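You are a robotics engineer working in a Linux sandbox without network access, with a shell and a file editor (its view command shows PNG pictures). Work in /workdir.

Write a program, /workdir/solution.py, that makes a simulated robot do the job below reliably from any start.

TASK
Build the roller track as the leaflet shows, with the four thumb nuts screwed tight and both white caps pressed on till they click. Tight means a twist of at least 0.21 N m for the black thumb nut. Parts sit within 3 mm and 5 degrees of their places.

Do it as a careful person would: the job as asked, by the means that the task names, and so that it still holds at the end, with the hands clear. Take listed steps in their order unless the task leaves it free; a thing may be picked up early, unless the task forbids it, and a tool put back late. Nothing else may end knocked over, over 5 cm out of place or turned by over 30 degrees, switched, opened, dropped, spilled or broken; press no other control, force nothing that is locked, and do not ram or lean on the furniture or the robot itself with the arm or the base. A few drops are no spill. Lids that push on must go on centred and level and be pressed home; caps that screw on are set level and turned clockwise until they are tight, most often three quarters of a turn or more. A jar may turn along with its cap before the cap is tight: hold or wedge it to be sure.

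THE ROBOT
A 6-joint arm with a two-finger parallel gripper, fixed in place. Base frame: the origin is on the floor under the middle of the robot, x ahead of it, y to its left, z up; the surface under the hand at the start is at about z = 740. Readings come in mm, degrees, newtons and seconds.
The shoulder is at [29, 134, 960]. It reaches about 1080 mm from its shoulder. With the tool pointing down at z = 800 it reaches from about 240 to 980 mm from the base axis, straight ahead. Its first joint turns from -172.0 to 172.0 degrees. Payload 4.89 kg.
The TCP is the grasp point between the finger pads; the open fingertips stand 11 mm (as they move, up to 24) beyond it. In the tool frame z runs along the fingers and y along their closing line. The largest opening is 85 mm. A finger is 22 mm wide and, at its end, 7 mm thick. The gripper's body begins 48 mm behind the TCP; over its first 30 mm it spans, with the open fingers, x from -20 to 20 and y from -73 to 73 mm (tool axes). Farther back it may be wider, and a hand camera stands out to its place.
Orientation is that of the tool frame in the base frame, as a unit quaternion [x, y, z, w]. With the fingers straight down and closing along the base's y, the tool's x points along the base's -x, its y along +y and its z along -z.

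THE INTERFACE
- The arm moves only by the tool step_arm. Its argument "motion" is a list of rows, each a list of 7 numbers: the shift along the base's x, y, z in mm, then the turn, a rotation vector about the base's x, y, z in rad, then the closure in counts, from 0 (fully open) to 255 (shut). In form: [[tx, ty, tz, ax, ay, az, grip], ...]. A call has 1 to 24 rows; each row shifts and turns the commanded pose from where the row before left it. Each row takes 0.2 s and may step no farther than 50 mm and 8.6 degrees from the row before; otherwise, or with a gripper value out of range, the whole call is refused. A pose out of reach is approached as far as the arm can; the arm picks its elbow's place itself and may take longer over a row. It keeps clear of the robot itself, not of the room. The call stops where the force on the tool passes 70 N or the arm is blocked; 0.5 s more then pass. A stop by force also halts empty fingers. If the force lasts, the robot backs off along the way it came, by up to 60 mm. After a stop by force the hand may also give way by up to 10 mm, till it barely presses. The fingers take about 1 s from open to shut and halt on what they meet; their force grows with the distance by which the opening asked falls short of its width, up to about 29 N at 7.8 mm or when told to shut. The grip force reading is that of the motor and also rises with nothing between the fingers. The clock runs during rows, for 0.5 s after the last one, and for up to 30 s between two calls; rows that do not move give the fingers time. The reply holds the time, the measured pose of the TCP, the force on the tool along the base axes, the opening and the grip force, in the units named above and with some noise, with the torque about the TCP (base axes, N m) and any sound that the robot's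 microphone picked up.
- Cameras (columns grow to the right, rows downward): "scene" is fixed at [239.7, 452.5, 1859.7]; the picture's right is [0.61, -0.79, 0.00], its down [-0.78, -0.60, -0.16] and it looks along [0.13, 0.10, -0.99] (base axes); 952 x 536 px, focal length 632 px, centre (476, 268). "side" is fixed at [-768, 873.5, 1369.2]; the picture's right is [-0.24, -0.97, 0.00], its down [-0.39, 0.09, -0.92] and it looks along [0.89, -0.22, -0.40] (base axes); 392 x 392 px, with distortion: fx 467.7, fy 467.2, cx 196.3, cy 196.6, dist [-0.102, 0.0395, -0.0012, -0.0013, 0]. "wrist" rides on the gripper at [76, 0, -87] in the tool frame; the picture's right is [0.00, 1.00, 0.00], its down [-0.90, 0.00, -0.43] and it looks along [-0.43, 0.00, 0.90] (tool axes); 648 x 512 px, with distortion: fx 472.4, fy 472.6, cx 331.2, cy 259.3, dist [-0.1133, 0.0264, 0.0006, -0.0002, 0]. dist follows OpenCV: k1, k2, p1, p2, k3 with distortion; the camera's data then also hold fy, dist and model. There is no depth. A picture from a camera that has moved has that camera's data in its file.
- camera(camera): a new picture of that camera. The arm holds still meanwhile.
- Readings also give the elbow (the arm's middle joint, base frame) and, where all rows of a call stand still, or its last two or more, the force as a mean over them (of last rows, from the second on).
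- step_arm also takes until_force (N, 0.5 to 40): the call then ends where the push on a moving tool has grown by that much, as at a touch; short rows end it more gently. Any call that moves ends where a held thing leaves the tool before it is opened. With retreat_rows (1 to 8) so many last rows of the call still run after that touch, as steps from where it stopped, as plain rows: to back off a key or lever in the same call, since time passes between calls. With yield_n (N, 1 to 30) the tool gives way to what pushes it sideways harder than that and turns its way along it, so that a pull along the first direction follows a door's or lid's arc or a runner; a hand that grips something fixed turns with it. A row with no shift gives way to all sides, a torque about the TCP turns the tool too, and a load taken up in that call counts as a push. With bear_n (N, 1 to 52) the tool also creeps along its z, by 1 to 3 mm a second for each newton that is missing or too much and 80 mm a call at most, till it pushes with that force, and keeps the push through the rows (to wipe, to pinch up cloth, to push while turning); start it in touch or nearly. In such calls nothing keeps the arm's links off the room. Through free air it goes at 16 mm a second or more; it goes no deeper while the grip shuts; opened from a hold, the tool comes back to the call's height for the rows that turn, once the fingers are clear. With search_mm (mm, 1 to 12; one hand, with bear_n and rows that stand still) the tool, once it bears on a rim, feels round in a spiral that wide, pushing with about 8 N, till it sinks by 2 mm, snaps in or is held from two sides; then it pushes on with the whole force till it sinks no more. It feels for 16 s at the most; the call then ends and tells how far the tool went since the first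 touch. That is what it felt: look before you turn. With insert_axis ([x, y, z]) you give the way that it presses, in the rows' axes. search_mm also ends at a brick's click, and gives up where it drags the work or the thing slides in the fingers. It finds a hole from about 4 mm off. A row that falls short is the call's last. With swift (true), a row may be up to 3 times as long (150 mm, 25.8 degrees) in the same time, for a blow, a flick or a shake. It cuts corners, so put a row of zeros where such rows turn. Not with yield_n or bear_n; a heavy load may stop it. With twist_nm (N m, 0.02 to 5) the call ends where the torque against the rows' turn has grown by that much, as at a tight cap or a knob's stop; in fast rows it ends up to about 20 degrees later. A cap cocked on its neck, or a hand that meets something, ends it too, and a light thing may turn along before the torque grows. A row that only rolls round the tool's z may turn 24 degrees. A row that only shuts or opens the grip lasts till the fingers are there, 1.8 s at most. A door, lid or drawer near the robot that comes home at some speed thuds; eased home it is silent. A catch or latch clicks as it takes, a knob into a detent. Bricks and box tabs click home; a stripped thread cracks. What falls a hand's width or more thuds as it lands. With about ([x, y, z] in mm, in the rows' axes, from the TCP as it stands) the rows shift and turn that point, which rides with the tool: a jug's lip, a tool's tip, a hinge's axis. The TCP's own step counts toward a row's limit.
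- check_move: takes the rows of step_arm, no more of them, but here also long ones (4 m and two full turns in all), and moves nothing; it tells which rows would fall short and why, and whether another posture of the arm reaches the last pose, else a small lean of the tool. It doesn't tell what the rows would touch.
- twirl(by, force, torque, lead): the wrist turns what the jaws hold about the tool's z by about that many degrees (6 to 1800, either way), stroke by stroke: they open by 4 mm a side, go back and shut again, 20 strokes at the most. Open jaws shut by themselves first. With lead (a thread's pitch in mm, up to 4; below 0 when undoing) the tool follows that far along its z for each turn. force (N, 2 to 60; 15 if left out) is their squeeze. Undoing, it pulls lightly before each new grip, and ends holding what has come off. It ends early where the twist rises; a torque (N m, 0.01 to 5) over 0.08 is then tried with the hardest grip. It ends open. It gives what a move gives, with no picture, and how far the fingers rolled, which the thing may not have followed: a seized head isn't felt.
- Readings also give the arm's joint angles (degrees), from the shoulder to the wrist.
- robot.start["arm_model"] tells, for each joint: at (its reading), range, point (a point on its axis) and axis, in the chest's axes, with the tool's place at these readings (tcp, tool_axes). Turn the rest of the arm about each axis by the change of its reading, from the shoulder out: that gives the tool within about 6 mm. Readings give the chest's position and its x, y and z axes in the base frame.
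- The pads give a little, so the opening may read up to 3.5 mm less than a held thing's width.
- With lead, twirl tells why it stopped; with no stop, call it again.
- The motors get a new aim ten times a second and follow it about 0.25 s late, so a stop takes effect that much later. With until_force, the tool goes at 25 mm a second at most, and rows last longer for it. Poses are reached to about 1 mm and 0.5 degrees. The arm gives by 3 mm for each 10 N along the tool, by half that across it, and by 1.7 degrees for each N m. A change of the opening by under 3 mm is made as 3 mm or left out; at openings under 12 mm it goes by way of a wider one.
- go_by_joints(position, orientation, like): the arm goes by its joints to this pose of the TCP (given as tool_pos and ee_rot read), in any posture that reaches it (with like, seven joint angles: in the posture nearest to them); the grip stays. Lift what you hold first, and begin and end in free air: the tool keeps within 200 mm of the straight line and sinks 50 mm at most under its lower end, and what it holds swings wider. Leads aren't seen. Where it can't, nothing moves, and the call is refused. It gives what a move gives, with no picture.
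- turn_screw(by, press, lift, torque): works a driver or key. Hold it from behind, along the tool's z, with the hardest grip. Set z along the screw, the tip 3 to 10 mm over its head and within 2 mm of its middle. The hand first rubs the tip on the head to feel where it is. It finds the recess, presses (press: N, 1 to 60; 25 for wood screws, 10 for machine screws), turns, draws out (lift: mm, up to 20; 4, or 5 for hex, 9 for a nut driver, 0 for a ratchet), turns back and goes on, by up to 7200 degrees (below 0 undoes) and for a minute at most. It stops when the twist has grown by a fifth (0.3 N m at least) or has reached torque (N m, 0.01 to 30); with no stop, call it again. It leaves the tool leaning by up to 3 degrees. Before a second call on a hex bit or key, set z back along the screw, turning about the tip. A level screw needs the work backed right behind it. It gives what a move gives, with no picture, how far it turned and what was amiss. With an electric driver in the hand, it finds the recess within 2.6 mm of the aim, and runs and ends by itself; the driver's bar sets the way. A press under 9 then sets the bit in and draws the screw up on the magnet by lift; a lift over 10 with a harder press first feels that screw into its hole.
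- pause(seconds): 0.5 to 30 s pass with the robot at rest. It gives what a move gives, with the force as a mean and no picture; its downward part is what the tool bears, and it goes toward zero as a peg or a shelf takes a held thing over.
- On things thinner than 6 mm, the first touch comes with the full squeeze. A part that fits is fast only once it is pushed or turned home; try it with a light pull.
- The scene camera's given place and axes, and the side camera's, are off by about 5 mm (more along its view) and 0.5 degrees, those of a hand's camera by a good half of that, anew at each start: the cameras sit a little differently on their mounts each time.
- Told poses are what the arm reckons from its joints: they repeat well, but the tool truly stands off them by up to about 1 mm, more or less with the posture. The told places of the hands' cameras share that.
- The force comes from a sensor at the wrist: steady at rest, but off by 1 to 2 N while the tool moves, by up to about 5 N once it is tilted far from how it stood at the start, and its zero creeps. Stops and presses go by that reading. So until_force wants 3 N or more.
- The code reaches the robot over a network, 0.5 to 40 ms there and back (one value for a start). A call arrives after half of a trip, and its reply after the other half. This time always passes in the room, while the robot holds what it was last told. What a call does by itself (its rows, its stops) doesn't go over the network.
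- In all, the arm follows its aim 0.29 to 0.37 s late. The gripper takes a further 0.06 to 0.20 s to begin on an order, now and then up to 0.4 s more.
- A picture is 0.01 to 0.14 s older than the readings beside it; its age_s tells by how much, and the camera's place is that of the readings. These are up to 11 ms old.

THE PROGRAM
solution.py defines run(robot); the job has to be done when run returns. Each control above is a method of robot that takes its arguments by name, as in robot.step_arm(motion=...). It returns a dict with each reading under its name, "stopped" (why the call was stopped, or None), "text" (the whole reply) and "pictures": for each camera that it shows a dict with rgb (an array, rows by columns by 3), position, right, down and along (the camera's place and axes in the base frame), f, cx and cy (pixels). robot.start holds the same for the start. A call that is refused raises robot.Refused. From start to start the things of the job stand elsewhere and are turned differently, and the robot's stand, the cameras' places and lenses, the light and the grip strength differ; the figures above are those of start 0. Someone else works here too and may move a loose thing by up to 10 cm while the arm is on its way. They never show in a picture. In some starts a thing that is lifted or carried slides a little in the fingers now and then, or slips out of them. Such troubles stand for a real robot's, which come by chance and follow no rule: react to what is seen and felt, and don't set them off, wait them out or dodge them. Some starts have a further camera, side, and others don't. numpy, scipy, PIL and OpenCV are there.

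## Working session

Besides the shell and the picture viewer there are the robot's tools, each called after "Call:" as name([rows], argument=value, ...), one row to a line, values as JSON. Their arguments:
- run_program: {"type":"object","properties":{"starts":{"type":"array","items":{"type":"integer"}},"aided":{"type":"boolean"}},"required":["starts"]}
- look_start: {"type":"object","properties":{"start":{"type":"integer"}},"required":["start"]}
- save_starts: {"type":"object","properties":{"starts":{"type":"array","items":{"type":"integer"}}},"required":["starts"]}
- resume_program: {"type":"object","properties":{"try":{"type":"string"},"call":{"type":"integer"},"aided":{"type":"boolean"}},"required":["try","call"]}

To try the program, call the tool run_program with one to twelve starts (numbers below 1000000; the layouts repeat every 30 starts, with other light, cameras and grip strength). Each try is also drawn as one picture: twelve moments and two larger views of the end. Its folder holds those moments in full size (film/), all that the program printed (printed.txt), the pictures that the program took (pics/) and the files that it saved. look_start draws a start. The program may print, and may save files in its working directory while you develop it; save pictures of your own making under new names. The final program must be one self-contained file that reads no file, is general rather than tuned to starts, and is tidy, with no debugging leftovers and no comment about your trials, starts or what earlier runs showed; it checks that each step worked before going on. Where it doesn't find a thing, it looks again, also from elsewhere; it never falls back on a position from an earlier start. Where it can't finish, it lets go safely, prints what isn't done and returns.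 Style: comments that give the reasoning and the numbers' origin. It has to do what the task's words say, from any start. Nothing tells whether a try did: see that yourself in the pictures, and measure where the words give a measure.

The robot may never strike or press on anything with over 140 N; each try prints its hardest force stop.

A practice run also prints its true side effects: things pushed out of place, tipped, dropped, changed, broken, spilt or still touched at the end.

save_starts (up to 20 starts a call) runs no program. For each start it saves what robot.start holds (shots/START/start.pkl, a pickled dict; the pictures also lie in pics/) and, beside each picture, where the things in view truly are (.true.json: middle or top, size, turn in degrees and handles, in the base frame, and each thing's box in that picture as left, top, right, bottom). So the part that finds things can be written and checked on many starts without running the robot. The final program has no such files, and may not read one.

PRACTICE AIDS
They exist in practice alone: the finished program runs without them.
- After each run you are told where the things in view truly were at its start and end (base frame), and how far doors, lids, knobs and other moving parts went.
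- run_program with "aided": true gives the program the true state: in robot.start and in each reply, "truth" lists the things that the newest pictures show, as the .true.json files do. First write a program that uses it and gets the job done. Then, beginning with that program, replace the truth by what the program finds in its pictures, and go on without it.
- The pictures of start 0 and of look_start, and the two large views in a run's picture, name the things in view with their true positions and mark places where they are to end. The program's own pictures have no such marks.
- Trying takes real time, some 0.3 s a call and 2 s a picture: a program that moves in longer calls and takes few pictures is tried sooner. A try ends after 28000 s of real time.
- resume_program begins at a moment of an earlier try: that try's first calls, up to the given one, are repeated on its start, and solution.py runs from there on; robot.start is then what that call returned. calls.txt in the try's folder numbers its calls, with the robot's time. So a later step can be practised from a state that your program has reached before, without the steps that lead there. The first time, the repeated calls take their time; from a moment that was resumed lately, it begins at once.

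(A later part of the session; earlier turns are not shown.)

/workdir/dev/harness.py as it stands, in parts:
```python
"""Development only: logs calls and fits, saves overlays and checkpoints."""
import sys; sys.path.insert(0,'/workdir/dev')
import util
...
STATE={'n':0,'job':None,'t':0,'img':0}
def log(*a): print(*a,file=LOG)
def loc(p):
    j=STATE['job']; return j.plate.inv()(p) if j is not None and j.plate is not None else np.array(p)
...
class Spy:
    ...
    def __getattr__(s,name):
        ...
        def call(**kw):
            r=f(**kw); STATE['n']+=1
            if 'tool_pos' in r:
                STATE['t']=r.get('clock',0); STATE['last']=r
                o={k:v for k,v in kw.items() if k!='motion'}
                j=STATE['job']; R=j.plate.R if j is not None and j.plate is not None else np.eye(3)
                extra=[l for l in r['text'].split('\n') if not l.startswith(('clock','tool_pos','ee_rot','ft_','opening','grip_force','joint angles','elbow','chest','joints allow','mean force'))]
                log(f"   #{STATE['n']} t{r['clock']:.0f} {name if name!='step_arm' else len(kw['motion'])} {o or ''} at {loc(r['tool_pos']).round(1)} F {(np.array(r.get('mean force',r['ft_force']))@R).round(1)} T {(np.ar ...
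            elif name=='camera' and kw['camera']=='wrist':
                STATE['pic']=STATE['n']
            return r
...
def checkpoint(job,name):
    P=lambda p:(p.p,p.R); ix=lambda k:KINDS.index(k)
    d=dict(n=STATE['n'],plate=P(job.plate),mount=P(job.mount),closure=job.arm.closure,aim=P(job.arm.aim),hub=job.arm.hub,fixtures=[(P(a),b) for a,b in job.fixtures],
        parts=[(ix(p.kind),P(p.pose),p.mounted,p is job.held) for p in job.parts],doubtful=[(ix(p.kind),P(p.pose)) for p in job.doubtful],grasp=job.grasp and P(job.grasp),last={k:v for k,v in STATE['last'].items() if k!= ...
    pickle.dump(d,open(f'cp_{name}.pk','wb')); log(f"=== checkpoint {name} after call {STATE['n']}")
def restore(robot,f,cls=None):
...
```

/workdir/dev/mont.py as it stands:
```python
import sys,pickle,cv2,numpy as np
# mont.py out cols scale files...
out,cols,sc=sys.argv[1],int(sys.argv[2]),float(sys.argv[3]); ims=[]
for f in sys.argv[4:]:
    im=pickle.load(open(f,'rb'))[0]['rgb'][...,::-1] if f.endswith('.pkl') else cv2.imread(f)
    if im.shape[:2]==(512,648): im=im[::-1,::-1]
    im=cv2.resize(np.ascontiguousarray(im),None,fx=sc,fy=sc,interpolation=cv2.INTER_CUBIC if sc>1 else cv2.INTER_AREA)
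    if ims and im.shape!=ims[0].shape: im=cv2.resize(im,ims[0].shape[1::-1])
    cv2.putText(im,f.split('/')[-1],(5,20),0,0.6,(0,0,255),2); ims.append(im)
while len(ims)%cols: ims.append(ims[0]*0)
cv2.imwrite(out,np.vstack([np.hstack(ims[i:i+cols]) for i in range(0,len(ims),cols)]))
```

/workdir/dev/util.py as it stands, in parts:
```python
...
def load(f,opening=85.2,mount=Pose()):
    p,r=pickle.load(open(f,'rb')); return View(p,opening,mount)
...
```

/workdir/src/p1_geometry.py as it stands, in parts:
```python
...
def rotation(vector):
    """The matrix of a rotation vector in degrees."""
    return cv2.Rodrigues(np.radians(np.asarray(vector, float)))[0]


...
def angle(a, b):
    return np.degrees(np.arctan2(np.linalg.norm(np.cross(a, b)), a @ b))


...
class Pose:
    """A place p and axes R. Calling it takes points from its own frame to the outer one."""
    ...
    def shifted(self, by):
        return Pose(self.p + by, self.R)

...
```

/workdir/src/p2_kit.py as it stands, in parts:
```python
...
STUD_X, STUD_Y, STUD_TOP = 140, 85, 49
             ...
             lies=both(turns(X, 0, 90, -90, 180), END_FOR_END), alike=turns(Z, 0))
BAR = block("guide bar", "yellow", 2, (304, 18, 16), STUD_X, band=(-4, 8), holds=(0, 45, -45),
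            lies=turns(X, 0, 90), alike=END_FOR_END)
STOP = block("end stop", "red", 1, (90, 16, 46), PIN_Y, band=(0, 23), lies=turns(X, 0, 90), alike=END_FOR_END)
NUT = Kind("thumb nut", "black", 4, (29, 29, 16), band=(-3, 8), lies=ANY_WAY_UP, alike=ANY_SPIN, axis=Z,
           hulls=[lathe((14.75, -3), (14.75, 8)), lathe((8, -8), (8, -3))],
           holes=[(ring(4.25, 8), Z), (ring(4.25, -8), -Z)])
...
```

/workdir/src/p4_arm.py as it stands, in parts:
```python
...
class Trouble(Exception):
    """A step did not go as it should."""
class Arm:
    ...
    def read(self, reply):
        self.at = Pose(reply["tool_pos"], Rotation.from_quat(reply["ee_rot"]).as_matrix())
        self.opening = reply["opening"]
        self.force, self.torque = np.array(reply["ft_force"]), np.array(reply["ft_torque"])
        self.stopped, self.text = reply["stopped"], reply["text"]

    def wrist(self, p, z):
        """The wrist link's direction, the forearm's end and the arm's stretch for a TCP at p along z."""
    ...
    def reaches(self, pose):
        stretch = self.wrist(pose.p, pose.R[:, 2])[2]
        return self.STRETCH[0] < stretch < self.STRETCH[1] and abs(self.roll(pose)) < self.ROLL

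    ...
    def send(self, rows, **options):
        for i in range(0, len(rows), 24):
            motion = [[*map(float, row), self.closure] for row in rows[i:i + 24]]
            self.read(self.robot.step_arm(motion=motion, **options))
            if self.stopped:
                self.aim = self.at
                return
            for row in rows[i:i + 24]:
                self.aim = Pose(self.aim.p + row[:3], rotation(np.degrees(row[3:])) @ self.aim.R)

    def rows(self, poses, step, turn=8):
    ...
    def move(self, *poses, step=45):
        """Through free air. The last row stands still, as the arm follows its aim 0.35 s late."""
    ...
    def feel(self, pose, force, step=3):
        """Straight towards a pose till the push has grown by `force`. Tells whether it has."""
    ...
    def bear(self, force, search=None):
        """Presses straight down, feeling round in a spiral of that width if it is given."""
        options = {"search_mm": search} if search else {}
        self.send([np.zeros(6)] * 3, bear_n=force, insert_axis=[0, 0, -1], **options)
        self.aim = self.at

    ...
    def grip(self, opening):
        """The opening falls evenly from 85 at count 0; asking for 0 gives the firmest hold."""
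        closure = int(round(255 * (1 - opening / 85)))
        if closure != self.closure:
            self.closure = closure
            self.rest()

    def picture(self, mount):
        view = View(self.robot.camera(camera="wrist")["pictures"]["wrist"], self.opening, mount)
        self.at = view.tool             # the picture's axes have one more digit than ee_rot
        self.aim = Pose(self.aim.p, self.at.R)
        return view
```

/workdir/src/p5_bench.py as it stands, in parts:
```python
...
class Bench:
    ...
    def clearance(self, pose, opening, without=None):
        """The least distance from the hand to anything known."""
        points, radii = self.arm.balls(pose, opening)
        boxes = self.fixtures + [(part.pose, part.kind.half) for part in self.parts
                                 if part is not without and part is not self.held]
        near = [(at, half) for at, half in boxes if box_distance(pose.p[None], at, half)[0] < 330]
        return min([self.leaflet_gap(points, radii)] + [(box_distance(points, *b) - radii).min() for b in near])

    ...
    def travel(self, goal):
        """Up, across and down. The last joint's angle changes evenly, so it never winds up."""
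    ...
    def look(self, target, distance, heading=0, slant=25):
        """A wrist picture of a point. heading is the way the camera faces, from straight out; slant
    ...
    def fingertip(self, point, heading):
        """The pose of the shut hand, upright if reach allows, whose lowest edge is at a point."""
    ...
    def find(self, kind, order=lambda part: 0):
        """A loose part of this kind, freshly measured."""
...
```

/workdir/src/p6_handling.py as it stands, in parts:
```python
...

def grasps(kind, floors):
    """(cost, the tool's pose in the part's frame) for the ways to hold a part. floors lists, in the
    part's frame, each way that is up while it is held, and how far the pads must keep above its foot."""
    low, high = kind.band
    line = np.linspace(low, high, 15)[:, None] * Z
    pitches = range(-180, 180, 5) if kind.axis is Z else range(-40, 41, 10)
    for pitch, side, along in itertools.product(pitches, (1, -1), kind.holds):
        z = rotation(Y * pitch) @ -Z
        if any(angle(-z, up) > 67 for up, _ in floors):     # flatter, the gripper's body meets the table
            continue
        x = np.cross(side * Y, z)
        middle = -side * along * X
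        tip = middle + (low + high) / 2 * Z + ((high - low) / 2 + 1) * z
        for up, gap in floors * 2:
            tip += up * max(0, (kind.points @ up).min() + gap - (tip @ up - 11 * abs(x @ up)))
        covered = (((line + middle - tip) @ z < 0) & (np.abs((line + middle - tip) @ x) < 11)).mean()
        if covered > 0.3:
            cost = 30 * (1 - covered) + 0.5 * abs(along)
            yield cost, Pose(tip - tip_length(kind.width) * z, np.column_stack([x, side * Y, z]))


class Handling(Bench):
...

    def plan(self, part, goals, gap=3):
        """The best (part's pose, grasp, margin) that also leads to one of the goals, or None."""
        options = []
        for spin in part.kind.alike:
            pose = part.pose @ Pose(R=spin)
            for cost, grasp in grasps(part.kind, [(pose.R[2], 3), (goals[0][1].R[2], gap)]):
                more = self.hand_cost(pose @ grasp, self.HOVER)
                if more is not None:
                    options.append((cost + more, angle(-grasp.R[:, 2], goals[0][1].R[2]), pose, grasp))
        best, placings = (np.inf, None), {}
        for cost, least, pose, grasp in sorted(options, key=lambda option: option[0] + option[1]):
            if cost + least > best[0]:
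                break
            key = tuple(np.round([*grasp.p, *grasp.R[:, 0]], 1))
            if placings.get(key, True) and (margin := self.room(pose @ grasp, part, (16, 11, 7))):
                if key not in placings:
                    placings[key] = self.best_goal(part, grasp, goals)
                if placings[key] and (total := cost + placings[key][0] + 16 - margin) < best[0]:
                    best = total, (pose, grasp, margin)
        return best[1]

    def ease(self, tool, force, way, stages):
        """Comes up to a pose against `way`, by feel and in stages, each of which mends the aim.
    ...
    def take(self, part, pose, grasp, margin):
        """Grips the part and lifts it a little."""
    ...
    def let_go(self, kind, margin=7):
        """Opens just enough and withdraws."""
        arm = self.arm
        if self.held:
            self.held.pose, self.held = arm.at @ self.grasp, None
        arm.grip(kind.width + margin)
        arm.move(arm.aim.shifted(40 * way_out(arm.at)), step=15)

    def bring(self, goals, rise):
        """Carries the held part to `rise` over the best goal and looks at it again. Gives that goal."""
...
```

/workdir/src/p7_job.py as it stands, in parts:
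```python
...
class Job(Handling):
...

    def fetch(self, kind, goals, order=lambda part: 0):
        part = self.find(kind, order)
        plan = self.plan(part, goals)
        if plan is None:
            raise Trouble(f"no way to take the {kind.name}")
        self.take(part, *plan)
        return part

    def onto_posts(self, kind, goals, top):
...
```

```bash
cd /workdir && python - <<'E'
s=open('src/p2_kit.py').read()
s=s.replace('"black", 4, (29, 29, 16)','"black", 4, (29.5, 29.5, 16)').replace("band=(0, 23)","band=(10, 23)").replace("band=(-4, 8)","band=(0, 8)")
open('src/p2_kit.py','w').write(s)
s=open('src/p6_handling.py').read()
s=s.replace('def grasps(kind, floors):','def grasps(kind, floors, pitches=None):')
s=s.replace("    pitches = range(-180, 180, 5) if kind.axis is Z else range(-40, 41, 10)\n","    pitches = pitches or (range(-180, 180, 5) if kind.axis is Z else range(-40, 41, 10))\n")
s=s.replace("def plan(self, part, goals, gap=3):","def plan(self, part, goals, gap=3, pitches=None):").replace("(goals[0][1].R[2], gap)]):","(goals[0][1].R[2], gap)], pitches):")
open('src/p6_handling.py','w').write(s)
s=open('src/p7_job.py').read()
s=s.replace("def fetch(self, kind, goals, order=lambda part: 0):","def fetch(self, kind, goals, order=lambda part: 0, pitches=None):").replace("self.plan(part, goals)","self.plan(part, goals, 3, pitches)")
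s+='''
    def sweep(self, place, grasp):
        """The longest clockwise run of yaws, 10 degrees apart, through which the hand can turn a nut."""
        runs = [[]]
        for yaw in range(360, -360, -10):
            tool = place @ Pose(R=rotation(Z * yaw)) @ grasp
            if (self.arm.reaches(tool) and self.arm.reaches(tool.shifted(30 * Z))
                    and self.clearance(tool, NUT.width + 9) > 1.5):
                runs[-1].append(yaw)
            else:
                runs.append([])
        return max(runs, key=len)

    def screw(self, place, grasp, yaws):
        arm = self.arm
        turned = 0
        start = (arm.at @ grasp.inv()).p
        def tool(yaw, turned):
            z = max(place.p[2], start[2] - 1.25 * turned / 360)
            return Pose([*start[:2], z], place.R @ rotation(Z * yaw)) @ grasp
        while turned < 3000:
            arm.send(arm.rows([tool(yaw, turned + yaws[0] - yaw) for yaw in yaws[1:]], 10, 10.5 if False else 8.5), twist_nm=0.15)
            stopped = arm.stopped
            at = min(np.arange(yaws[-1], yaws[0] + 1), key=lambda yaw: np.linalg.norm(tool(yaw, 0).R - arm.at.R))
            turned += yaws[0] - at
            arm.grip(NUT.width + 9)
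            arm.move(*[tool(yaw, turned) for yaw in yaws[::-1] if yaw > at])
            arm.grip(0)
            if stopped:
                break
        return turned, tool
'''
s=s.replace("range(360, -360, -10)","range(360, -360, -8)").replace(", 10.5 if False else 8.5",", 8.5")
open('src/p7_job.py','w').write(s)
s=open('src/p4_arm.py').read()
s=s.replace("turn=8)","turn=8.5)")
open('src/p4_arm.py','w').write(s)
s=open('dev/harness.py').read()
s=s.replace("""t{r['clock']:.0f} {name""","""t{r['clock']:.0f}/{time.time()-T0:.0f} {name""").replace("STATE={","T0=time.time()\nSTATE={").replace("op {r['opening']} ","op {r['opening']}/{r['grip_force']:.0f} ")
open('dev/harness.py','w').write(s)
E
cat > solution.py <<'E'
import sys; sys.path.insert(0,'/workdir/dev')
from harness import *
def run(robot):
    job=restore(robot,'/workdir/runs/012_start8/cp_bars.pk'); arm=job.arm; robot=job.robot
    for x,y,pitch in ((-1,1,25),(1,1,35),(-1,-1,0),(1,-1,15)):
        place=job.plate@Pose((x*STUD_X,y*STUD_Y,48))
        c,grasp=next(grasps(NUT,[(Z,3)],[pitch]))
        yaws=job.sweep(place,grasp)
        if pitch: 
            m=min(yaws,key=lambda w:arm.wrist(*(lambda t:(t.p,t.R[:,2]))(place@Pose(R=rotation(Z*w))@grasp))[2]); yaws=[w for w in yaws if abs(w-m)<=56]
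        log('yaws',yaws[0],yaws[-1],grasp.p)
        goals=[(0,place@Pose(R=rotation(Z*yaws[0])))]
        part=job.find(NUT); pose,g,margin=job.plan(part,goals,3,[pitch]); 
        job.take(part,pose,grasp,margin)
        goal=job.bring(goals,30)
        tool=goal@job.grasp.inv()
        job.ease(tool,5,Z,(20,12)); arm.bear(8,3); log('RES',loc(arm.at.p-tool.p+job.plate.p))
        turned,T=job.screw(place,grasp,yaws); log('RES turned',turned)
        for tw in (0.3,0.4):
            arm.send(arm.rows([T(w,turned) for w in yaws[1:7]],10,4),twist_nm=tw)
            log('RES',tw,arm.stopped,angle(arm.at.R[:,1],T(yaws[0],turned).R[:,1]))
            arm.grip(39); arm.move(T(yaws[0],turned)); arm.grip(0)
        job.let_go(NUT); part.mounted=True; part.pose=place
        checkpoint(job,f'nut{pitch}')
E
```

```text
(no output)
```

Call:
resume_program(try="012_start8", call=240)

```text
start 8: the program crashed; ended at 1093 s after 392 calls; force stops 0; side effects: none; picture: runs/015_start8/film.png
truly, at the start (base frame, mm): notched rail middle [271.0, 653.0, 764.0], turned -135.0 degrees; guide bar middle [197.0, 734.0, 760.0], turned 45.0 degrees; notched rail middle [232.0, 692.0, 764.0], turned 45.0 degrees; guide bar middle [132.0, 774.0, 760.0], turned -122.0 degrees; track roller middle [545.0, 185.0, 766.0], turned 45.0 degrees; track roller middle [584.0, 223.0, 766.0], turned 45.0 degrees; track roller middle [623.0, 262.0, 766.0], turned 45.0 degrees; track roller middle [662.0, 301.0, 766.0], turned 45.0 degrees; track roller middle [701.0, 340.0, 766.0], turned 45.0 degrees; track roller middle [740.0, 379.0, 766.0], turned 45.0 degrees; end stop middle [470.0, 351.0, 775.0], turned -146.0 degrees; black thumb nut middle [458.0, 286.0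, 760.0], turned 36.0 degrees; black thumb nut middle [245.0, 545.0, 760.0], turned -92.0 degrees; black thumb nut middle [297.0, 433.0, 760.0], turned 156.0 degrees; black thumb nut middle [345.0, 468.0, 760.0], turned 165.0 degrees; pin cap middle [405.0, 347.0, 760.0], turned 131.0 degrees
truly, at the end (base frame, mm): notched rail middle [526.0, 596.0, 778.0], turned -45.0 degrees; guide bar middle [526.0, 595.0, 798.0], turned 135.0 degrees; notched rail middle [405.0, 476.0, 778.0], turned 135.0 degrees; guide bar middle [406.0, 475.0, 798.0], turned 135.0 degrees; track roller middle [386.0, 616.0, 782.0], turned 135.0 degrees; track roller middle [418.0, 584.0, 782.0], turned 135.0 degrees; track roller middle [450.0, 553.0, 782.0], turned 135.0 degrees; track roller middle [481.0, 520.0, 782.0], turned 135.0 degrees; track roller middle [513.0, 489.0, 782.0], turned 135.0 degrees; track roller middle [546.0, 457.0, 782.0], turned 135.0 degrees; end stop middle [470.0, 351.0, 775.0], turned -146.0 degrees; black thumb nut middle [625.0, 497.0, 814.0], turned 139.0 degrees; black thumb nut middle [246.0, 545.0, 760.0], turned -92.0 degrees; black thumb nut middle [298.0, 432.0, 760.0], turned 155.0 degrees; black thumb nut middle [427.0, 695.0, 814.0], turned -135.0 degrees; pin cap middle [405.0, 347.0, 760.0], turned 131.0 degrees
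Traceback (most recent call last):
  File "solution.py", line 14, in run
    job.take(part,pose,grasp,margin)
    ~~~~~~~~^^^^^^^^^^^^^^^^^^^^^^^^
  File "/workdir/dev/harness.py", line 47, in g
    try: r=f(self,*a,**k)
           ~^^^^^^^^^^^^^
  File "/workdir/src/p6_handling.py", line 106, in take
    raise Trouble(f"the fingers missed the {kind.name}")
util.Trouble: the fingers missed the thumb nut
```

```bash
cd /workdir && ./L 8 | grep -E "RES|yaws|plan|fit|checkpoint|stopped" | cut -c1-300; tail -5 runs/015*/printed.txt; ./L 8 | sed -n 20,45p | cut -c1-200
```

```text
yaws 0 -56 [ 7.33  0.   21.26]
  fit[inspect] thumb nut 0.74 [ -37.09 -133.25   -5.77] [-1.21  0.84 46.72] d=[-0.08 -3.99  0.23] [-1.21  0.84 46.72]
> plan thumb nut  3 
< plan [0.1s] tool [ -36.78 -140.12   15.66] tilt 24 roll -3 pitch 25 grasp [ 7.39 -0.02 21.26] margin 16
  fit[check_hold] thumb nut 0.58 [ -35.2 -134.2   43.3] [  0.    -0.1  -86.82] d=[ 0.67  0.3  -0.37] [-0.02  1.3   0.  ]
  fit[check_hold] thumb nut 0.63 [-139.29   85.74   78.88] [-0.13  2.36 -0.06] d=[ 0.71  0.37 -0.77] [-0.02  2.48  0.  ]
   #262 t447/228 3 {'bear_n': 8, 'insert_axis': [0, 0, -1], 'search_mm': 3} at [-133.1   84.5   80.8] F [-0.5 -2.   6.2] T [ 0.12 -0.06 -0.03] op 29.9/30 the tool went since the first touch: [0.0, -0.2, -0.5] | stopped in row 3: it sank and bears again, or is held from two sides; the commanded pose 
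RES [-0.19 -0.48  7.7 ]
   #415 t718/497 7 {'twist_nm': 0.15} at [-135.2   79.9   73.4] F [-0.8 -2.  -1.8] T [ 0.26  0.04 -0.2 ] op 29.3/30 stopped in row 7: the torque grew by the amount asked; the commanded pose is now the measured one
RES turned 2172
   #419 t724/504 15 {'twist_nm': 0.3} at [-133.7   82.9   73.1] F [-0.7 -2.4 -1.5] T [ 0.19  0.01 -0.22] op 29.3/30 stopped in row 5: the torque grew by the amount asked; the commanded pose is now the measured one
RES 0.3 stopped in row 5: the torque grew by the amount asked; the commanded pose is now the measured one 14.7095457017178
RES 0.4 None 47.34759892397218
=== checkpoint nut25 after call 428
yaws -8 -64 [ 9.95  0.   20.84]
  fit[inspect] thumb nut 0.81 [ 172.19 -182.3    -5.65] [  -1.06   -1.89 -137.6 ] d=[ 0.2  -2.02  0.35] [  -1.06   -1.89 -137.6 ]
> plan thumb nut  3 
< plan [0.3s] tool [ 164.92 -188.5    15.41] tilt 34 roll 27 pitch 35 grasp [10.03  0.07 20.84] margin 16
  fit[check_hold] thumb nut 0.71 [ 171.52 -181.37   44.22] [   5.65    0.72 -137.4 ] d=[-0.03  0.26  0.44] [-0.01  5.58 -0.  ]
  fit[check_hold] thumb nut 0.71 [141.77  84.9   75.33] [ -1.35 -23.31  -7.83] d=[ 1.72  0.47 -2.7 ] [ -0.   -23.65  -0.  ]
   #450 t781/550 3 {'bear_n': 8, 'insert_axis': [0, 0, -1], 'search_mm': 3} at [150.   82.9  76.6] F [-1.5 -2.9  5. ] T [ 0.35  0.01 -0.19] op 29.3/30 the tool went since the first touch: [-0.2, -0.1, -0.4] | stopped in row 3: it sank and bears again, or is held from two sides; the commanded pose is
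RES [ 0.19 -0.68  7.58]
   #603 t1047/829 7 {'twist_nm': 0.15} at [144.6  75.9  69.2] F [ 0.2 -3.3 -1.8] T [ 0.55  0.03 -0.34] op 28.7/30 stopped in row 7: the torque grew by the amount asked; the commanded pose is now the measured one
RES turned 2184
   #607 t1053/835 17 {'twist_nm': 0.3} at [149.8  82.4  69.3] F [-0.7 -2.7 -1.5] T [ 0.29  0.11 -0.24] op 29.3/30 stopped in row 3: the torque grew by the amount asked; the commanded pose is now the measured one
RES 0.3 stopped in row 3: the torque grew by the amount asked; the commanded pose is now the measured one 5.279690320917386
   #611 t1058/841 17 {'twist_nm': 0.4} at [149.7  82.5  69.3] F [-0.6 -3.3 -1.3] T [ 0.3   0.03 -0.39] op 29.3/30 stopped in row 3: the torque grew by the amount asked; the commanded pose is now the measured one
RES 0.4 stopped in row 3: the torque grew by the amount asked; the commanded pose is now the measured one 5.244282821728084
=== checkpoint nut35 after call 616
yaws 256 -56 [ 0.    0.   19.84]
  fit[inspect] thumb nut 0.82 [ -45.88 -192.23   -5.51] [ -0.54  -2.37 -90.03] d=[ 0.2  -1.84  0.49] [ -0.54  -2.37 -90.03]
> plan thumb nut  3 
< plan [0.1s] tool [ -46.28 -191.59   14.32] tilt 2 roll 1 pitch 0 grasp [ 0.    0.   19.84] margin 16
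    try: r=f(self,*a,**k)
           ~^^^^^^^^^^^^^
  File "/workdir/src/p6_handling.py", line 106, in take
    raise Trouble(f"the fingers missed the {kind.name}")
util.Trouble: the fingers missed the thumb nut
   #258 t439/218 17  at [-133.3   85.4  104.6] F [-0.5 -1.2 -1. ] T [ 0.16 -0.08 -0.05] op 29.9/30 
  fit[check_hold] thumb nut 0.63 [-139.29   85.74   78.88] [-0.13  2.36 -0.06] d=[ 0.71  0.37 -0.77] [-0.02  2.48  0.  ]
   #260 t441/220 3 {'until_force': 5} at [-133.    85.6   93.5] F [-0.1 -1.4 -1.2] T [ 0.19  0.01 -0.05] op 29.9/29 
   #261 t442/221 3 {'until_force': 5} at [-133.1   84.8   85.5] F [-0.8 -1.2 -1.1] T [ 0.13 -0.11 -0.04] op 29.9/30 
   #262 t447/228 3 {'bear_n': 8, 'insert_axis': [0, 0, -1], 'search_mm': 3} at [-133.1   84.5   80.8] F [-0.5 -2.   6.2] T [ 0.12 -0.06 -0.03] op 29.9/30 the tool went since the first touch: [0.0, -0.
RES [-0.19 -0.48  7.7 ]
   #263 t449/232 8 {'twist_nm': 0.15} at [-136.1   78.9   80.7] F [-1.   1.8 -3.9] T [ 0.42 -0.18 -0.06] op 29.9/30 
   #264 t451/233 2  at [-136.2   79.    80.7] F [-0.2 -1.9 -1.4] T [ 0.33  0.03 -0.08] op 38.9/0 
   #265 t453/234 8  at [-132.5   84.    81.1] F [-0.8 -1.5 -1.1] T [ 0.18 -0.09 -0.07] op 38.9/0 
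   #266 t455/235 2  at [-132.4   84.5   81.4] F [-0.5  0.4 -0.8] T [ 0.18 -0.01 -0.06] op 29.9/30 
   #267 t457/238 7 {'twist_nm': 0.15} at [-135.8   78.5   81.2] F [ 3.2 -5.   1.5] T [ 0.22 -0.01 -0.04] op 29.9/30 
   #268 t458/240 2  at [-135.7   78.4   81.2] F [-0.1 -2.  -1.4] T [ 0.31 -0.04 -0.09] op 38.9/0 
   #269 t461/241 8  at [-133.6   84.9   80.7] F [ 0.  -1.3 -1.4] T [ 0.15  0.04 -0.05] op 38.9/0 
   #270 t462/242 2  at [-133.6   84.5   80.7] F [-0.3 -2.3 -1. ] T [ 0.07 -0.04 -0.04] op 29.9/30 
   #271 t464/245 7 {'twist_nm': 0.15} at [-136.7   79.6   80.5] F [-0.9  1.3 -0.1] T [ 0.42  0.02 -0.04] op 29.9/30 
   #272 t465/246 2  at [-136.3   78.7   79.8] F [-0.6 -1.6 -1.1] T [ 0.37  0.   -0.09] op 38.9/0 
   #273 t468/247 8  at [-132.9   84.7   80. ] F [-0.4 -1.3 -1.1] T [ 0.16 -0.06 -0.08] op 38.9/0 
   #274 t469/248 2  at [-132.8   84.6   80.2] F [-0.3 -1.4 -0.7] T [ 0.14 -0.03 -0.06] op 29.6/30 
   #275 t471/251 7 {'twist_nm': 0.15} at [-136.    78.7   80. ] F [ 2.1 -2.5 -1.2] T [ 0.28 -0.02 -0.09] op 29.6/30 
   #276 t472/252 2  at [-136.5   78.6   80.3] F [ 0.6 -2.1 -1.7] T [ 0.33  0.03 -0.07] op 38.9/0 
   #277 t474/253 8  at [-133.1   84.3   80.2] F [-0.6 -1.2 -1.3] T [ 0.16 -0.06 -0.06] op 38.9/0 
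   #278 t476/254 2  at [-133.2   84.5   80.4] F [-0.4 -0.6 -0.9] T [ 0.11 -0.05 -0.03] op 29.6/30 
   #279 t478/258 7 {'twist_nm': 0.15} at [-136.    78.9   80. ] F [ 0.4 -2.  -1.7] T [ 0.21  0.04 -0.05] op 29.3/30 
   #280 t479/258 2  at [-136.5   78.9   80.2] F [-0.2 -2.  -1.7] T [ 0.25 -0.06 -0.09] op 38.3/0 
   #281 t481/259 8  at [-133.8   84.4   80.1] F [-0.3 -1.3 -0.7] T [ 0.15 -0.05 -0.06] op 38.3/0 
   #282 t483/261 2  at [-133.8   84.5   80.2] F [-0.4 -0.7 -0.8] T [ 0.12 -0.06 -0.06] op 28.7/30 /workdir/runs/015_start8
/workdir/runs/015_start8
```

```bash
cd /workdir; ./L 8 | grep -v "^ *File\|^Trace" | tail -28 | cut -c1-220; ./L 8 | sed -n '/#41[3-9] /,/checkpoint nut25/p' | cut -c1-200
```

```text
   #611 t1058/841 17 {'twist_nm': 0.4} at [149.7  82.5  69.3] F [-0.6 -3.3 -1.3] T [ 0.3   0.03 -0.39] op 29.3/30 stopped in row 3: the torque grew by the amount asked; the commanded pose is now the measured one
RES 0.4 stopped in row 3: the torque grew by the amount asked; the commanded pose is now the measured one 5.244282821728084
   #612 t1059/842 2  at [149.7  82.5  69.3] F [-0.4 -2.6 -1.8] T [ 0.27 -0.03 -0.2 ] op 39.1/0 
   #613 t1060/842 2  at [149.7  82.8  69.3] F [-0.1 -2.7 -1.7] T [ 0.32  0.06 -0.24] op 39.1/0 
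   #614 t1062/844 2  at [149.9  83.3  69.4] F [ 0.1 -0.7 -1.5] T [ 0.35 -0.01 -0.25] op 29.3/30 
> let_go thumb nut
   #615 t1063/846 2  at [149.8  83.   69.2] F [-0.2 -2.  -1.6] T [ 0.29  0.06 -0.2 ] op 36.5/0 
   #616 t1064/846 4  at [149.9  83.2 108.9] F [-0.1 -2.3 -2.2] T [ 0.25  0.06 -0.18] op 36.5/0 
=== checkpoint nut35 after call 616
yaws 256 -56 [ 0.    0.   19.84]
   #617 t1066/847 2  at [149.9  83.2 108.9] F [-0.3 -2.3 -2.3] T [ 0.28  0.1  -0.2 ] op 85.3/0 
   #618 t1070/848 15  at [ -60.3 -219.2   93.2] F [-0.1 -0.  -0.1] T [ 0.04  0.01 -0.01] op 85.3/0 
   #620 t1073/850 10  at [ -37.5 -223.    94.4] F [-0.2  0.4 -0. ] T [-0.04 -0.08 -0.01] op 85.3/0 
   #622 t1075/851 10  at [ -18.7 -206.6   93.4] F [-0.1 -0.1 -0.1] T [ 0.04 -0.02 -0.01] op 85.3/0 
  fit[inspect] thumb nut 0.82 [ -45.88 -192.23   -5.51] [ -0.54  -2.37 -90.03] d=[ 0.2  -1.84  0.49] [ -0.54  -2.37 -90.03]
> plan thumb nut  3 
< plan [0.1s] tool [ -46.28 -191.59   14.32] tilt 2 roll 1 pitch 0 grasp [ 0.    0.   19.84] margin 16
> take thumb nut   16
   #624 t1081/856 20  at [ -48.2 -193.1   84.5] F [-0.1  0.2  0.2] T [-0.01 -0.04 -0.01] op 85.3/0 out of reach, approached as far as the arm can: row 18 (row 18: joint 6 at its end (1 is at the shoulder); short by 0.0 m
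   #626 t1083/857 2  at [ -48.2 -193.1   84.4] F [0.1 0.3 0.3] T [ 0.04  0.01 -0.02] op 45.2/0 
   #627 t1084/857 2  at [ -49.2 -192.9   74.8] F [-0.   0.6  0.9] T [-0.06 -0.01 -0.01] op 45.2/0 out of reach, approached as far as the arm can: row 1 (row 1: joint 6 at its end (1 is at the shoulder); short by 30.0 mm 
   #628 t1086/858 10 {'until_force': 6} at [ -48.  -192.3   37.8] F [-0.1  1.   0.3] T [-0.13 -0.03 -0.01] op 45.2/0 
   #629 t1088/859 4 {'until_force': 6} at [ -47.  -191.9   25. ] F [0.3 0.8 1. ] T [-0.11  0.02 -0.03] op 45.2/0 
   #630 t1089/860 2  at [ -47.1 -191.2   26.2] F [-1.2  1.   3.3] T [-0.02 -0.04 -0.01] op 0.0/24 
> let_go thumb nut
   #631 t1091/862 2  at [ -47.1 -191.2   26.3] F [0.  0.3 0.4] T [-0.05 -0.02 -0.03] op 36.0/0 
   #632 t1093/863 4  at [ -47.1 -191.4   64.7] F [-0.1  0.4  0. ] T [-0.04 -0.03 -0.01] op 36.0/0 
! take: the fingers missed the thumb nut
   #413 t714/492 8  at [-133.7   84.6   73.2] F [-1.2 -1.3 -1.2] T [ 0.18 -0.16 -0.08] op 38.3/0 
   #414 t716/493 2  at [-133.6   84.8   73.4] F [-0.9 -0.2 -0.9] T [ 0.2  -0.13 -0.07] op 29.6/30 
   #415 t718/497 7 {'twist_nm': 0.15} at [-135.2   79.9   73.4] F [-0.8 -2.  -1.8] T [ 0.26  0.04 -0.2 ] op 29.3/30 stopped in row 7: the torque grew by the amount asked; the commanded pose is now the
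   #416 t719/499 2  at [-135.2   79.9   73.4] F [-0.5 -2.3 -1.7] T [ 0.37  0.03 -0.12] op 38.3/0 
   #417 t721/499 7  at [-133.4   84.5   73.1] F [-0.6 -1.  -1.4] T [ 0.13 -0.06 -0.05] op 38.3/0 
   #418 t722/501 2  at [-133.4   84.6   73.2] F [-1.  -0.5 -0.7] T [ 0.23 -0.17 -0.05] op 29.9/30 
RES turned 2172
   #419 t724/504 15 {'twist_nm': 0.3} at [-133.7   82.9   73.1] F [-0.7 -2.4 -1.5] T [ 0.19  0.01 -0.22] op 29.3/30 stopped in row 5: the torque grew by the amount asked; the commanded pose is now the
RES 0.3 stopped in row 5: the torque grew by the amount asked; the commanded pose is now the measured one 14.7095457017178
   #420 t726/505 2  at [-133.6   83.    73.1] F [-0.7 -1.6 -1.6] T [ 0.2  -0.01 -0.1 ] op 39.1/0 
   #421 t727/506 3  at [-132.8   84.    73.3] F [-0.6 -0.8 -1.1] T [ 0.08 -0.1  -0.02] op 39.1/0 
   #422 t728/507 2  at [-132.8   84.7   73.6] F [-0.6 -1.9 -0.7] T [ 0.11 -0.13  0.01] op 29.9/30 
   #423 t733/514 16 {'twist_nm': 0.4} at [-135.7   80.1   73.2] F [ 0.2 -2.2 -1.6] T [ 0.32 -0.02  0.19] op 29.3/29 
RES 0.4 None 47.34759892397218
   #424 t734/515 2  at [-135.7   80.    73.2] F [-0.4 -2.2 -1.7] T [ 0.33 -0.01 -0.11] op 39.1/0 
   #425 t736/516 7  at [-133.1   84.9   73.2] F [-0.9 -0.8 -0.9] T [ 0.09 -0.15 -0.04] op 39.1/0 
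   #426 t738/517 2  at [-133.1   84.5   74. ] F [-0.6 -2.5 -0.6] T [ 0.19 -0.04 -0.07] op 29.9/29 
> let_go thumb nut
   #427 t739/518 2  at [-132.8   85.7   73. ] F [-0.6 -1.5 -0.9] T [ 0.13 -0.11 -0.08] op 36.8/0 
   #428 t740/519 4  at [-133.1   85.5  113.2] F [-0.6 -1.1 -1.4] T [ 0.16 -0.05 -0.07] op 36.8/0 
=== checkpoint nut25 after call 428/workdir/runs/015_start8
/workdir/runs/015_start8
```

```bash
cd /workdir && ./L 8 | grep -E "#624|#627" | cut -c1-800; python - <<'E'
import sys; sys.path.insert(0,'/workdir/dev')
from util import *
import json
for f in sorted(glob.glob('runs/015_start8/pics/*_wrist.json'))[-5:]:
    d=json.load(open(f)); print(f,{k:d[k] for k in('position','right','down','along')})
E
```

```text
   #624 t1081/856 20  at [ -48.2 -193.1   84.5] F [-0.1  0.2  0.2] T [-0.01 -0.04 -0.01] op 85.3/0 out of reach, approached as far as the arm can: row 18 (row 18: joint 6 at its end (1 is at the shoulder); short by 0.0 mm and 3.0 degrees)
   #627 t1084/857 2  at [ -49.2 -192.9   74.8] F [-0.   0.6  0.9] T [-0.06 -0.01 -0.01] op 45.2/0 out of reach, approached as far as the arm can: row 1 (row 1: joint 6 at its end (1 is at the shoulder); short by 30.0 mm and 3.0 degrees)
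runs/015_start8/pics/498_wrist.json {'position': [623.0, 498.9, 980.1], 'right': [0.7975, 0.6033, 0.0046], 'down': [0.5952, -0.7855, -0.1695], 'along': [-0.0987, 0.1378, -0.9855]}
runs/015_start8/pics/677_wrist.json {'position': [195.7, 402.4, 946.9], 'right': [-0.288, 0.9576, -0.0019], 'down': [0.866, 0.2614, 0.4264], 'along': [0.4088, 0.1212, -0.9046]}
runs/015_start8/pics/679_wrist.json {'position': [245.4, 338.1, 947.0], 'right': [-0.8754, 0.4834, 0.0017], 'down': [0.4366, 0.7893, 0.4317], 'along': [0.2074, 0.3786, -0.902]}
runs/015_start8/pics/681_wrist.json {'position': [328.0, 330.0, 946.3], 'right': [-0.9595, -0.2817, -0.0054], 'down': [-0.2563, 0.8646, 0.4322], 'along': [-0.1171, 0.4161, -0.9018]}
runs/015_start8/pics/683_wrist.json {'position': [352.5, 488.6, 934.9], 'right': [0.6676, -0.744, 0.0282], 'down': [-0.6707, -0.5845, 0.4566], 'along': [-0.3233, -0.3237, -0.8892]}/workdir/runs/015_start8
```

```bash
cd /workdir && python - <<'E'
s=open('src/p4_arm.py').read()
s=s.replace('''            if self.stopped:
                self.aim = self.at
                return
''','''            if self.stopped or "out of reach" in self.text:
                self.aim = self.at
                if not self.stopped:
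                    raise Trouble("a pose was out of reach")
                return
''')
open('src/p4_arm.py','w').write(s)
E
cat > solution.py <<'E'
import sys; sys.path.insert(0,'/workdir/dev')
from harness import *
def run(robot):
    job=restore(robot,'/workdir/runs/012_start8/cp_bars.pk'); arm=job.arm; robot=job.robot
    log('LEFT',job.onto_posts(STOP,job.goals(STOP,STUD_X,0,23,90),PIN_TOP)); checkpoint(job,'stop')
    for y,force in ((PIN_Y,8),(-PIN_Y,30)):
        goals=job.goals(CAP,STUD_X,y,54.5)
        part=job.fetch(CAP,goals); goal=job.bring(goals,30); tool=goal@job.grasp.inv()
        job.ease(tool,5,Z,(20,12)); arm.bear(force,3); log('RES',loc(arm.at.p-tool.p+job.plate.p),STATE['last'].keys())
        arm.picture(job.mount)
        job.let_go(CAP); part.mounted=True; part.pose=goal
        job.look(goal.p,170,60,55)
        t=job.fingertip(goal([0,0,8.5]),0)
        job.travel(t.shifted(40*Z)); arm.grip(0)
        arm.feel(t.shifted(-3*Z),4); log('RES touch',arm.at.p[2]-t.p[2])
        for f in (10,15,20,30,40):
            arm.bear(f); log('RES',f,arm.at.p[2]-t.p[2])
        arm.move(t.shifted(15*Z)); arm.feel(t.shifted(-3*Z),4); log('RES touch',arm.at.p[2]-t.p[2])
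        arm.move(t.shifted(40*Z))
        job.look(goal.p,170,60,55)
E
```

```text
(no output)
```

Call:
resume_program(try="012_start8", call=240)

```text
start 8: the program ran to its end; ended at 576 s after 104 calls; force stops 0; side effects: none; picture: runs/016_start8/film.png
truly, at the start (base frame, mm): notched rail middle [271.0, 653.0, 764.0], turned -135.0 degrees; guide bar middle [197.0, 734.0, 760.0], turned 45.0 degrees; notched rail middle [232.0, 692.0, 764.0], turned 45.0 degrees; guide bar middle [132.0, 774.0, 760.0], turned -122.0 degrees; track roller middle [545.0, 185.0, 766.0], turned 45.0 degrees; track roller middle [584.0, 223.0, 766.0], turned 45.0 degrees; track roller middle [623.0, 262.0, 766.0], turned 45.0 degrees; track roller middle [662.0, 301.0, 766.0], turned 45.0 degrees; track roller middle [701.0, 340.0, 766.0], turned 45.0 degrees; track roller middle [740.0, 379.0, 766.0], turned 45.0 degrees; end stop middle [470.0, 351.0, 775.0], turned -146.0 degrees; black thumb nut middle [458.0, 286.0, 760.0], turned 36.0 degrees; black thumb nut middle [245.0, 545.0, 760.0], turned -92.0 degrees; black thumb nut middle [297.0, 433.0, 760.0], turned 156.0 degrees; black thumb nut middle [345.0, 468.0, 760.0], turned 165.0 degrees; pin cap middle [405.0, 347.0, 760.0], turned 131.0 degrees
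truly, at the end (base frame, mm): notched rail middle [526.0, 596.0, 778.0], turned -45.0 degrees; guide bar middle [525.0, 595.0, 798.0], turned 135.0 degrees; notched rail middle [405.0, 476.0, 778.0], turned 135.0 degrees; guide bar middle [405.0, 475.0, 798.0], turned 135.0 degrees; track roller middle [386.0, 616.0, 782.0], turned 135.0 degrees; track roller middle [418.0, 584.0, 782.0], turned 135.0 degrees; track roller middle [450.0, 553.0, 782.0], turned 135.0 degrees; track roller middle [481.0, 520.0, 782.0], turned 135.0 degrees; track roller middle [513.0, 489.0, 782.0], turned 135.0 degrees; track roller middle [546.0, 457.0, 782.0], turned 135.0 degrees; end stop middle [564.0, 436.0, 789.0], turned -45.0 degrees; black thumb nut middle [458.0, 286.0, 760.0], turned 36.0 degrees; black thumb nut middle [245.0, 545.0, 760.0], turned -92.0 degrees; black thumb nut middle [297.0, 433.0, 760.0], turned 156.0 degrees; black thumb nut middle [345.0, 468.0, 760.0], turned 165.0 degrees; pin cap middle [545.0, 417.0, 821.0], turned 135.0 degrees
```

```bash
cd /workdir && ./L 8 | grep -E "RES|LEFT|plan|fit|checkpoint|stopped|bear|^!" | cut -c1-420; tail -5 runs/016*/printed.txt
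```

```text
  fit[inspect] end stop 0.95 [ 134.01 -128.12    9.13] [ -0.16  -0.75 169.05] d=[-1.04 -4.53  0.13] [-0.51  0.06  1.05]
> plan end stop  3 
< plan [0.0s] tool [ 133.92 -128.4    42.6 ] tilt 1 roll 82 pitch 0 grasp [ 0.    0.   33.47] margin 16
  fit[check_hold] end stop 0.94 [ 133.58 -128.77   58.83] [  0.05  -0.43 169.06] d=[-0.67 -0.35 -0.31] [ 0.14 -0.08  0.15]
  fit[check_hold] end stop 0.96 [140.73   0.33  99.56] [  0.22   0.3  -90.04] d=[-0.68 -0.36 -0.34] [ 0.16 -0.03  0.09]
   #261 t445/39 3 {'bear_n': 10, 'insert_axis': [0, 0, -1], 'search_mm': 4} at [140.7  -0.9  56.2] F [-0.3 -0.2  4.1] T [-0.02 -0.05  0.03] op 15.9/30 the tool went since the first touch: [-0.6, -1.7, -0.1] | stopped in row 3: it sank and bears again, or is held from two sides; the commanded pose is now the measured one
LEFT 0.22975642490939663
=== checkpoint stop after call 263
  fit[inspect] cap 0.76 [  30.93 -146.52   -4.65] [ 0.24 -0.07 -0.41] d=[ 1.97 -2.22  0.85] [ 0.24 -0.07 -0.41]
> plan cap  3 
< plan [1.0s] tool [  30.91 -146.58   14.33] tilt 0 roll 7 pitch 0 grasp [ 0.02 -0.   18.98] margin 16
  fit[check_hold] cap 0.60 [  30.77 -148.1    46.53] [ 2.19 -2.43 74.6 ] d=[-1.17  0.28  1.19] [ 0.01 -2.77  0.  ]
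  fit[check_hold] cap 0.83 [139.83  26.92  86.03] [ 1.85 -2.31 74.81] d=[-1.24  0.28  1.25] [ 0.01 -2.69  0.01]
   #284 t478/63 3 {'bear_n': 8, 'insert_axis': [0, 0, -1], 'search_mm': 3} at [140.1  27.6  74.6] F [-0.7 -1.1  4.1] T [-0.06 -0.04  0.02] op 15.9/29 the tool went since the first touch: [-0.4, -0.3, -0.8] | heard: snap | stopped in row 3: it sank and bears again, or is held from two sides; the commanded pose is now the measured one
RES [ 0.07 -0.5   1.05] dict_keys(['stopped', 'text', 'clock', 'tool_pos', 'ee_rot', 'ft_force', 'mean force', 'ft_torque', 'opening', 'grip_force', 'joint angles', 'elbow', "joints allow a turn about the tool's z of", 'the tool went since the first touch', 'chest position', 'chest axes', 'heard', 'stopped in row 3', 'pictures'])
   #293 t497/72 15 {'until_force': 4} at [140.   29.1  87.6] F [-0.2  1.1  1.1] T [-0.11 -0.06  0.01] op 0.0/20 stopped in row 15: FORCE
RES touch 0.39799190390908734
   #294 t498/75 3 {'bear_n': 10, 'insert_axis': [0, 0, -1]} at [140.1  29.3  87.4] F [-0.5 -1.   8.6] T [-0.16 -0.04  0.01] op 0.0/20 
RES 10 0.19799190390915555
   #295 t499/77 3 {'bear_n': 15, 'insert_axis': [0, 0, -1]} at [140.2  29.6  87.4] F [-0.7 -1.9 13.8] T [-0.11 -0.04  0.01] op 0.0/19 
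RES 15 0.19799190390915555
   #296 t500/79 3 {'bear_n': 20, 'insert_axis': [0, 0, -1]} at [140.4  29.6  87.3] F [-1.  -0.6 19. ] T [-0.17  0.01  0.01] op 0.0/20 
RES 20 0.09799190390913282
   #297 t502/81 3 {'bear_n': 30, 'insert_axis': [0, 0, -1]} at [140.7  29.8  87.1] F [-1.4 -2.1 27.2] T [-0.23 -0.02  0.  ] op 0.0/20 
RES 30 -0.10200809609091266
   #298 t503/83 3 {'bear_n': 40, 'insert_axis': [0, 0, -1]} at [140.5  30.3  87. ] F [-0.2 -4.6 37.7] T [-0.35 -0.06  0.01] op 0.0/20 
RES 40 -0.2020080960908217
   #300 t505/86 4 {'until_force': 4} at [140.3  28.   87.3] F [-0.1  1.6  1.9] T [-0.01 -0.03  0.  ] op 0.0/20 stopped in row 3: FORCE
RES touch 0.09799190390913282
  fit[inspect] cap 0.82 [  91.05 -176.44   -4.77] [ 0.04  0.02 39.61] d=[ 2.12 -2.21  0.73] [ 0.04  0.02 39.61]
> plan cap  3 
< plan [0.7s] tool [  91.05 -176.44   14.2 ] tilt 0 roll 5 pitch 0 grasp [ 0.    0.   18.97] margin 16
  fit[check_hold] cap 0.63 [  90.49 -177.68   46.13] [ 1.59 -2.36 69.76] d=[-1.09  0.33  1.19] [ 0.01 -2.65  0.  ]
  fit[check_hold] cap 0.76 [140.03 -29.01  85.56] [ 1.47 -2.18 74.64] d=[-1.23  0.31  1.39] [ 0.01 -2.47  0.  ]
   #324 t543/119 3 {'bear_n': 30, 'insert_axis': [0, 0, -1], 'search_mm': 3} at [140.3 -28.1  70.5] F [-0.6 -1.   9.9] T [-0.08 -0.01  0.  ] op 15.7/30 the tool went since the first touch: [-0.1, -0.1, -4.3] | heard: snap | stopped in row 3: it sank and bears again, or is held from two sides; the commanded pose is now the measured one
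RES [ 0.2  -0.3  -2.57] dict_keys(['stopped', 'text', 'clock', 'tool_pos', 'ee_rot', 'ft_force', 'mean force', 'ft_torque', 'opening', 'grip_force', 'joint angles', 'elbow', "joints allow a turn about the tool's z of", 'the tool went since the first touch', 'chest position', 'chest axes', 'heard', 'stopped in row 3', 'pictures'])
   #333 t561/130 15 {'until_force': 4} at [140.3 -28.2  87.3] F [-0.1  0.4  0.5] T [-0.04  0.01  0.01] op 0.0/24 stopped in row 15: FORCE
RES touch 0.09799190390913282
   #334 t562/131 3 {'bear_n': 10, 'insert_axis': [0, 0, -1]} at [140.3 -28.   87.2] F [-0.5 -1.4  8.8] T [-0.17 -0.    0.02] op 0.0/20 
RES 10 -0.0020080960908899215
   #335 t564/133 3 {'bear_n': 15, 'insert_axis': [0, 0, -1]} at [140.4 -27.7  87.1] F [-0.7 -2.3 14.3] T [-0.16  0.03  0.01] op 0.0/20 
RES 15 -0.10200809609091266
   #336 t565/135 3 {'bear_n': 20, 'insert_axis': [0, 0, -1]} at [140.5 -27.3  87.1] F [-1.  -1.3 18.7] T [-0.14 -0.01  0.01] op 0.0/20 
RES 20 -0.10200809609091266
   #337 t566/137 3 {'bear_n': 30, 'insert_axis': [0, 0, -1]} at [140.6 -27.   86.9] F [-1.5 -2.9 28. ] T [-0.2   0.01  0.02] op 0.0/20 
RES 30 -0.30200809609084445
   #338 t567/139 3 {'bear_n': 40, 'insert_axis': [0, 0, -1]} at [140.6 -26.6  87. ] F [-0.3 -4.7 37.2] T [-0.25 -0.01  0.03] op 0.0/20 
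RES 40 -0.2020080960908217
   #340 t569/142 4 {'until_force': 4} at [140.3 -28.4  87.7] F [-0.3  0.8  1.6] T [ 0.06 -0.04  0.01] op 0.0/22 stopped in row 3: FORCE
RES touch 0.4979919039091101/workdir/runs/016_start8
```

```bash
cd /workdir && ls runs/016_start8/pics/*.png | tail -8; python dev/mont.py /tmp/m.jpg 2 1 $(ls runs/016_start8/pics/*wrist.png | tail -4)
```

```text
runs/016_start8/pics/352_wrist.png
runs/016_start8/pics/354_wrist.png
runs/016_start8/pics/357_wrist.png
runs/016_start8/pics/364_wrist.png
runs/016_start8/pics/366_wrist.png
runs/016_start8/pics/370_wrist.png
runs/016_start8/pics/375_wrist.png
runs/016_start8/pics/390_wrist.png
```

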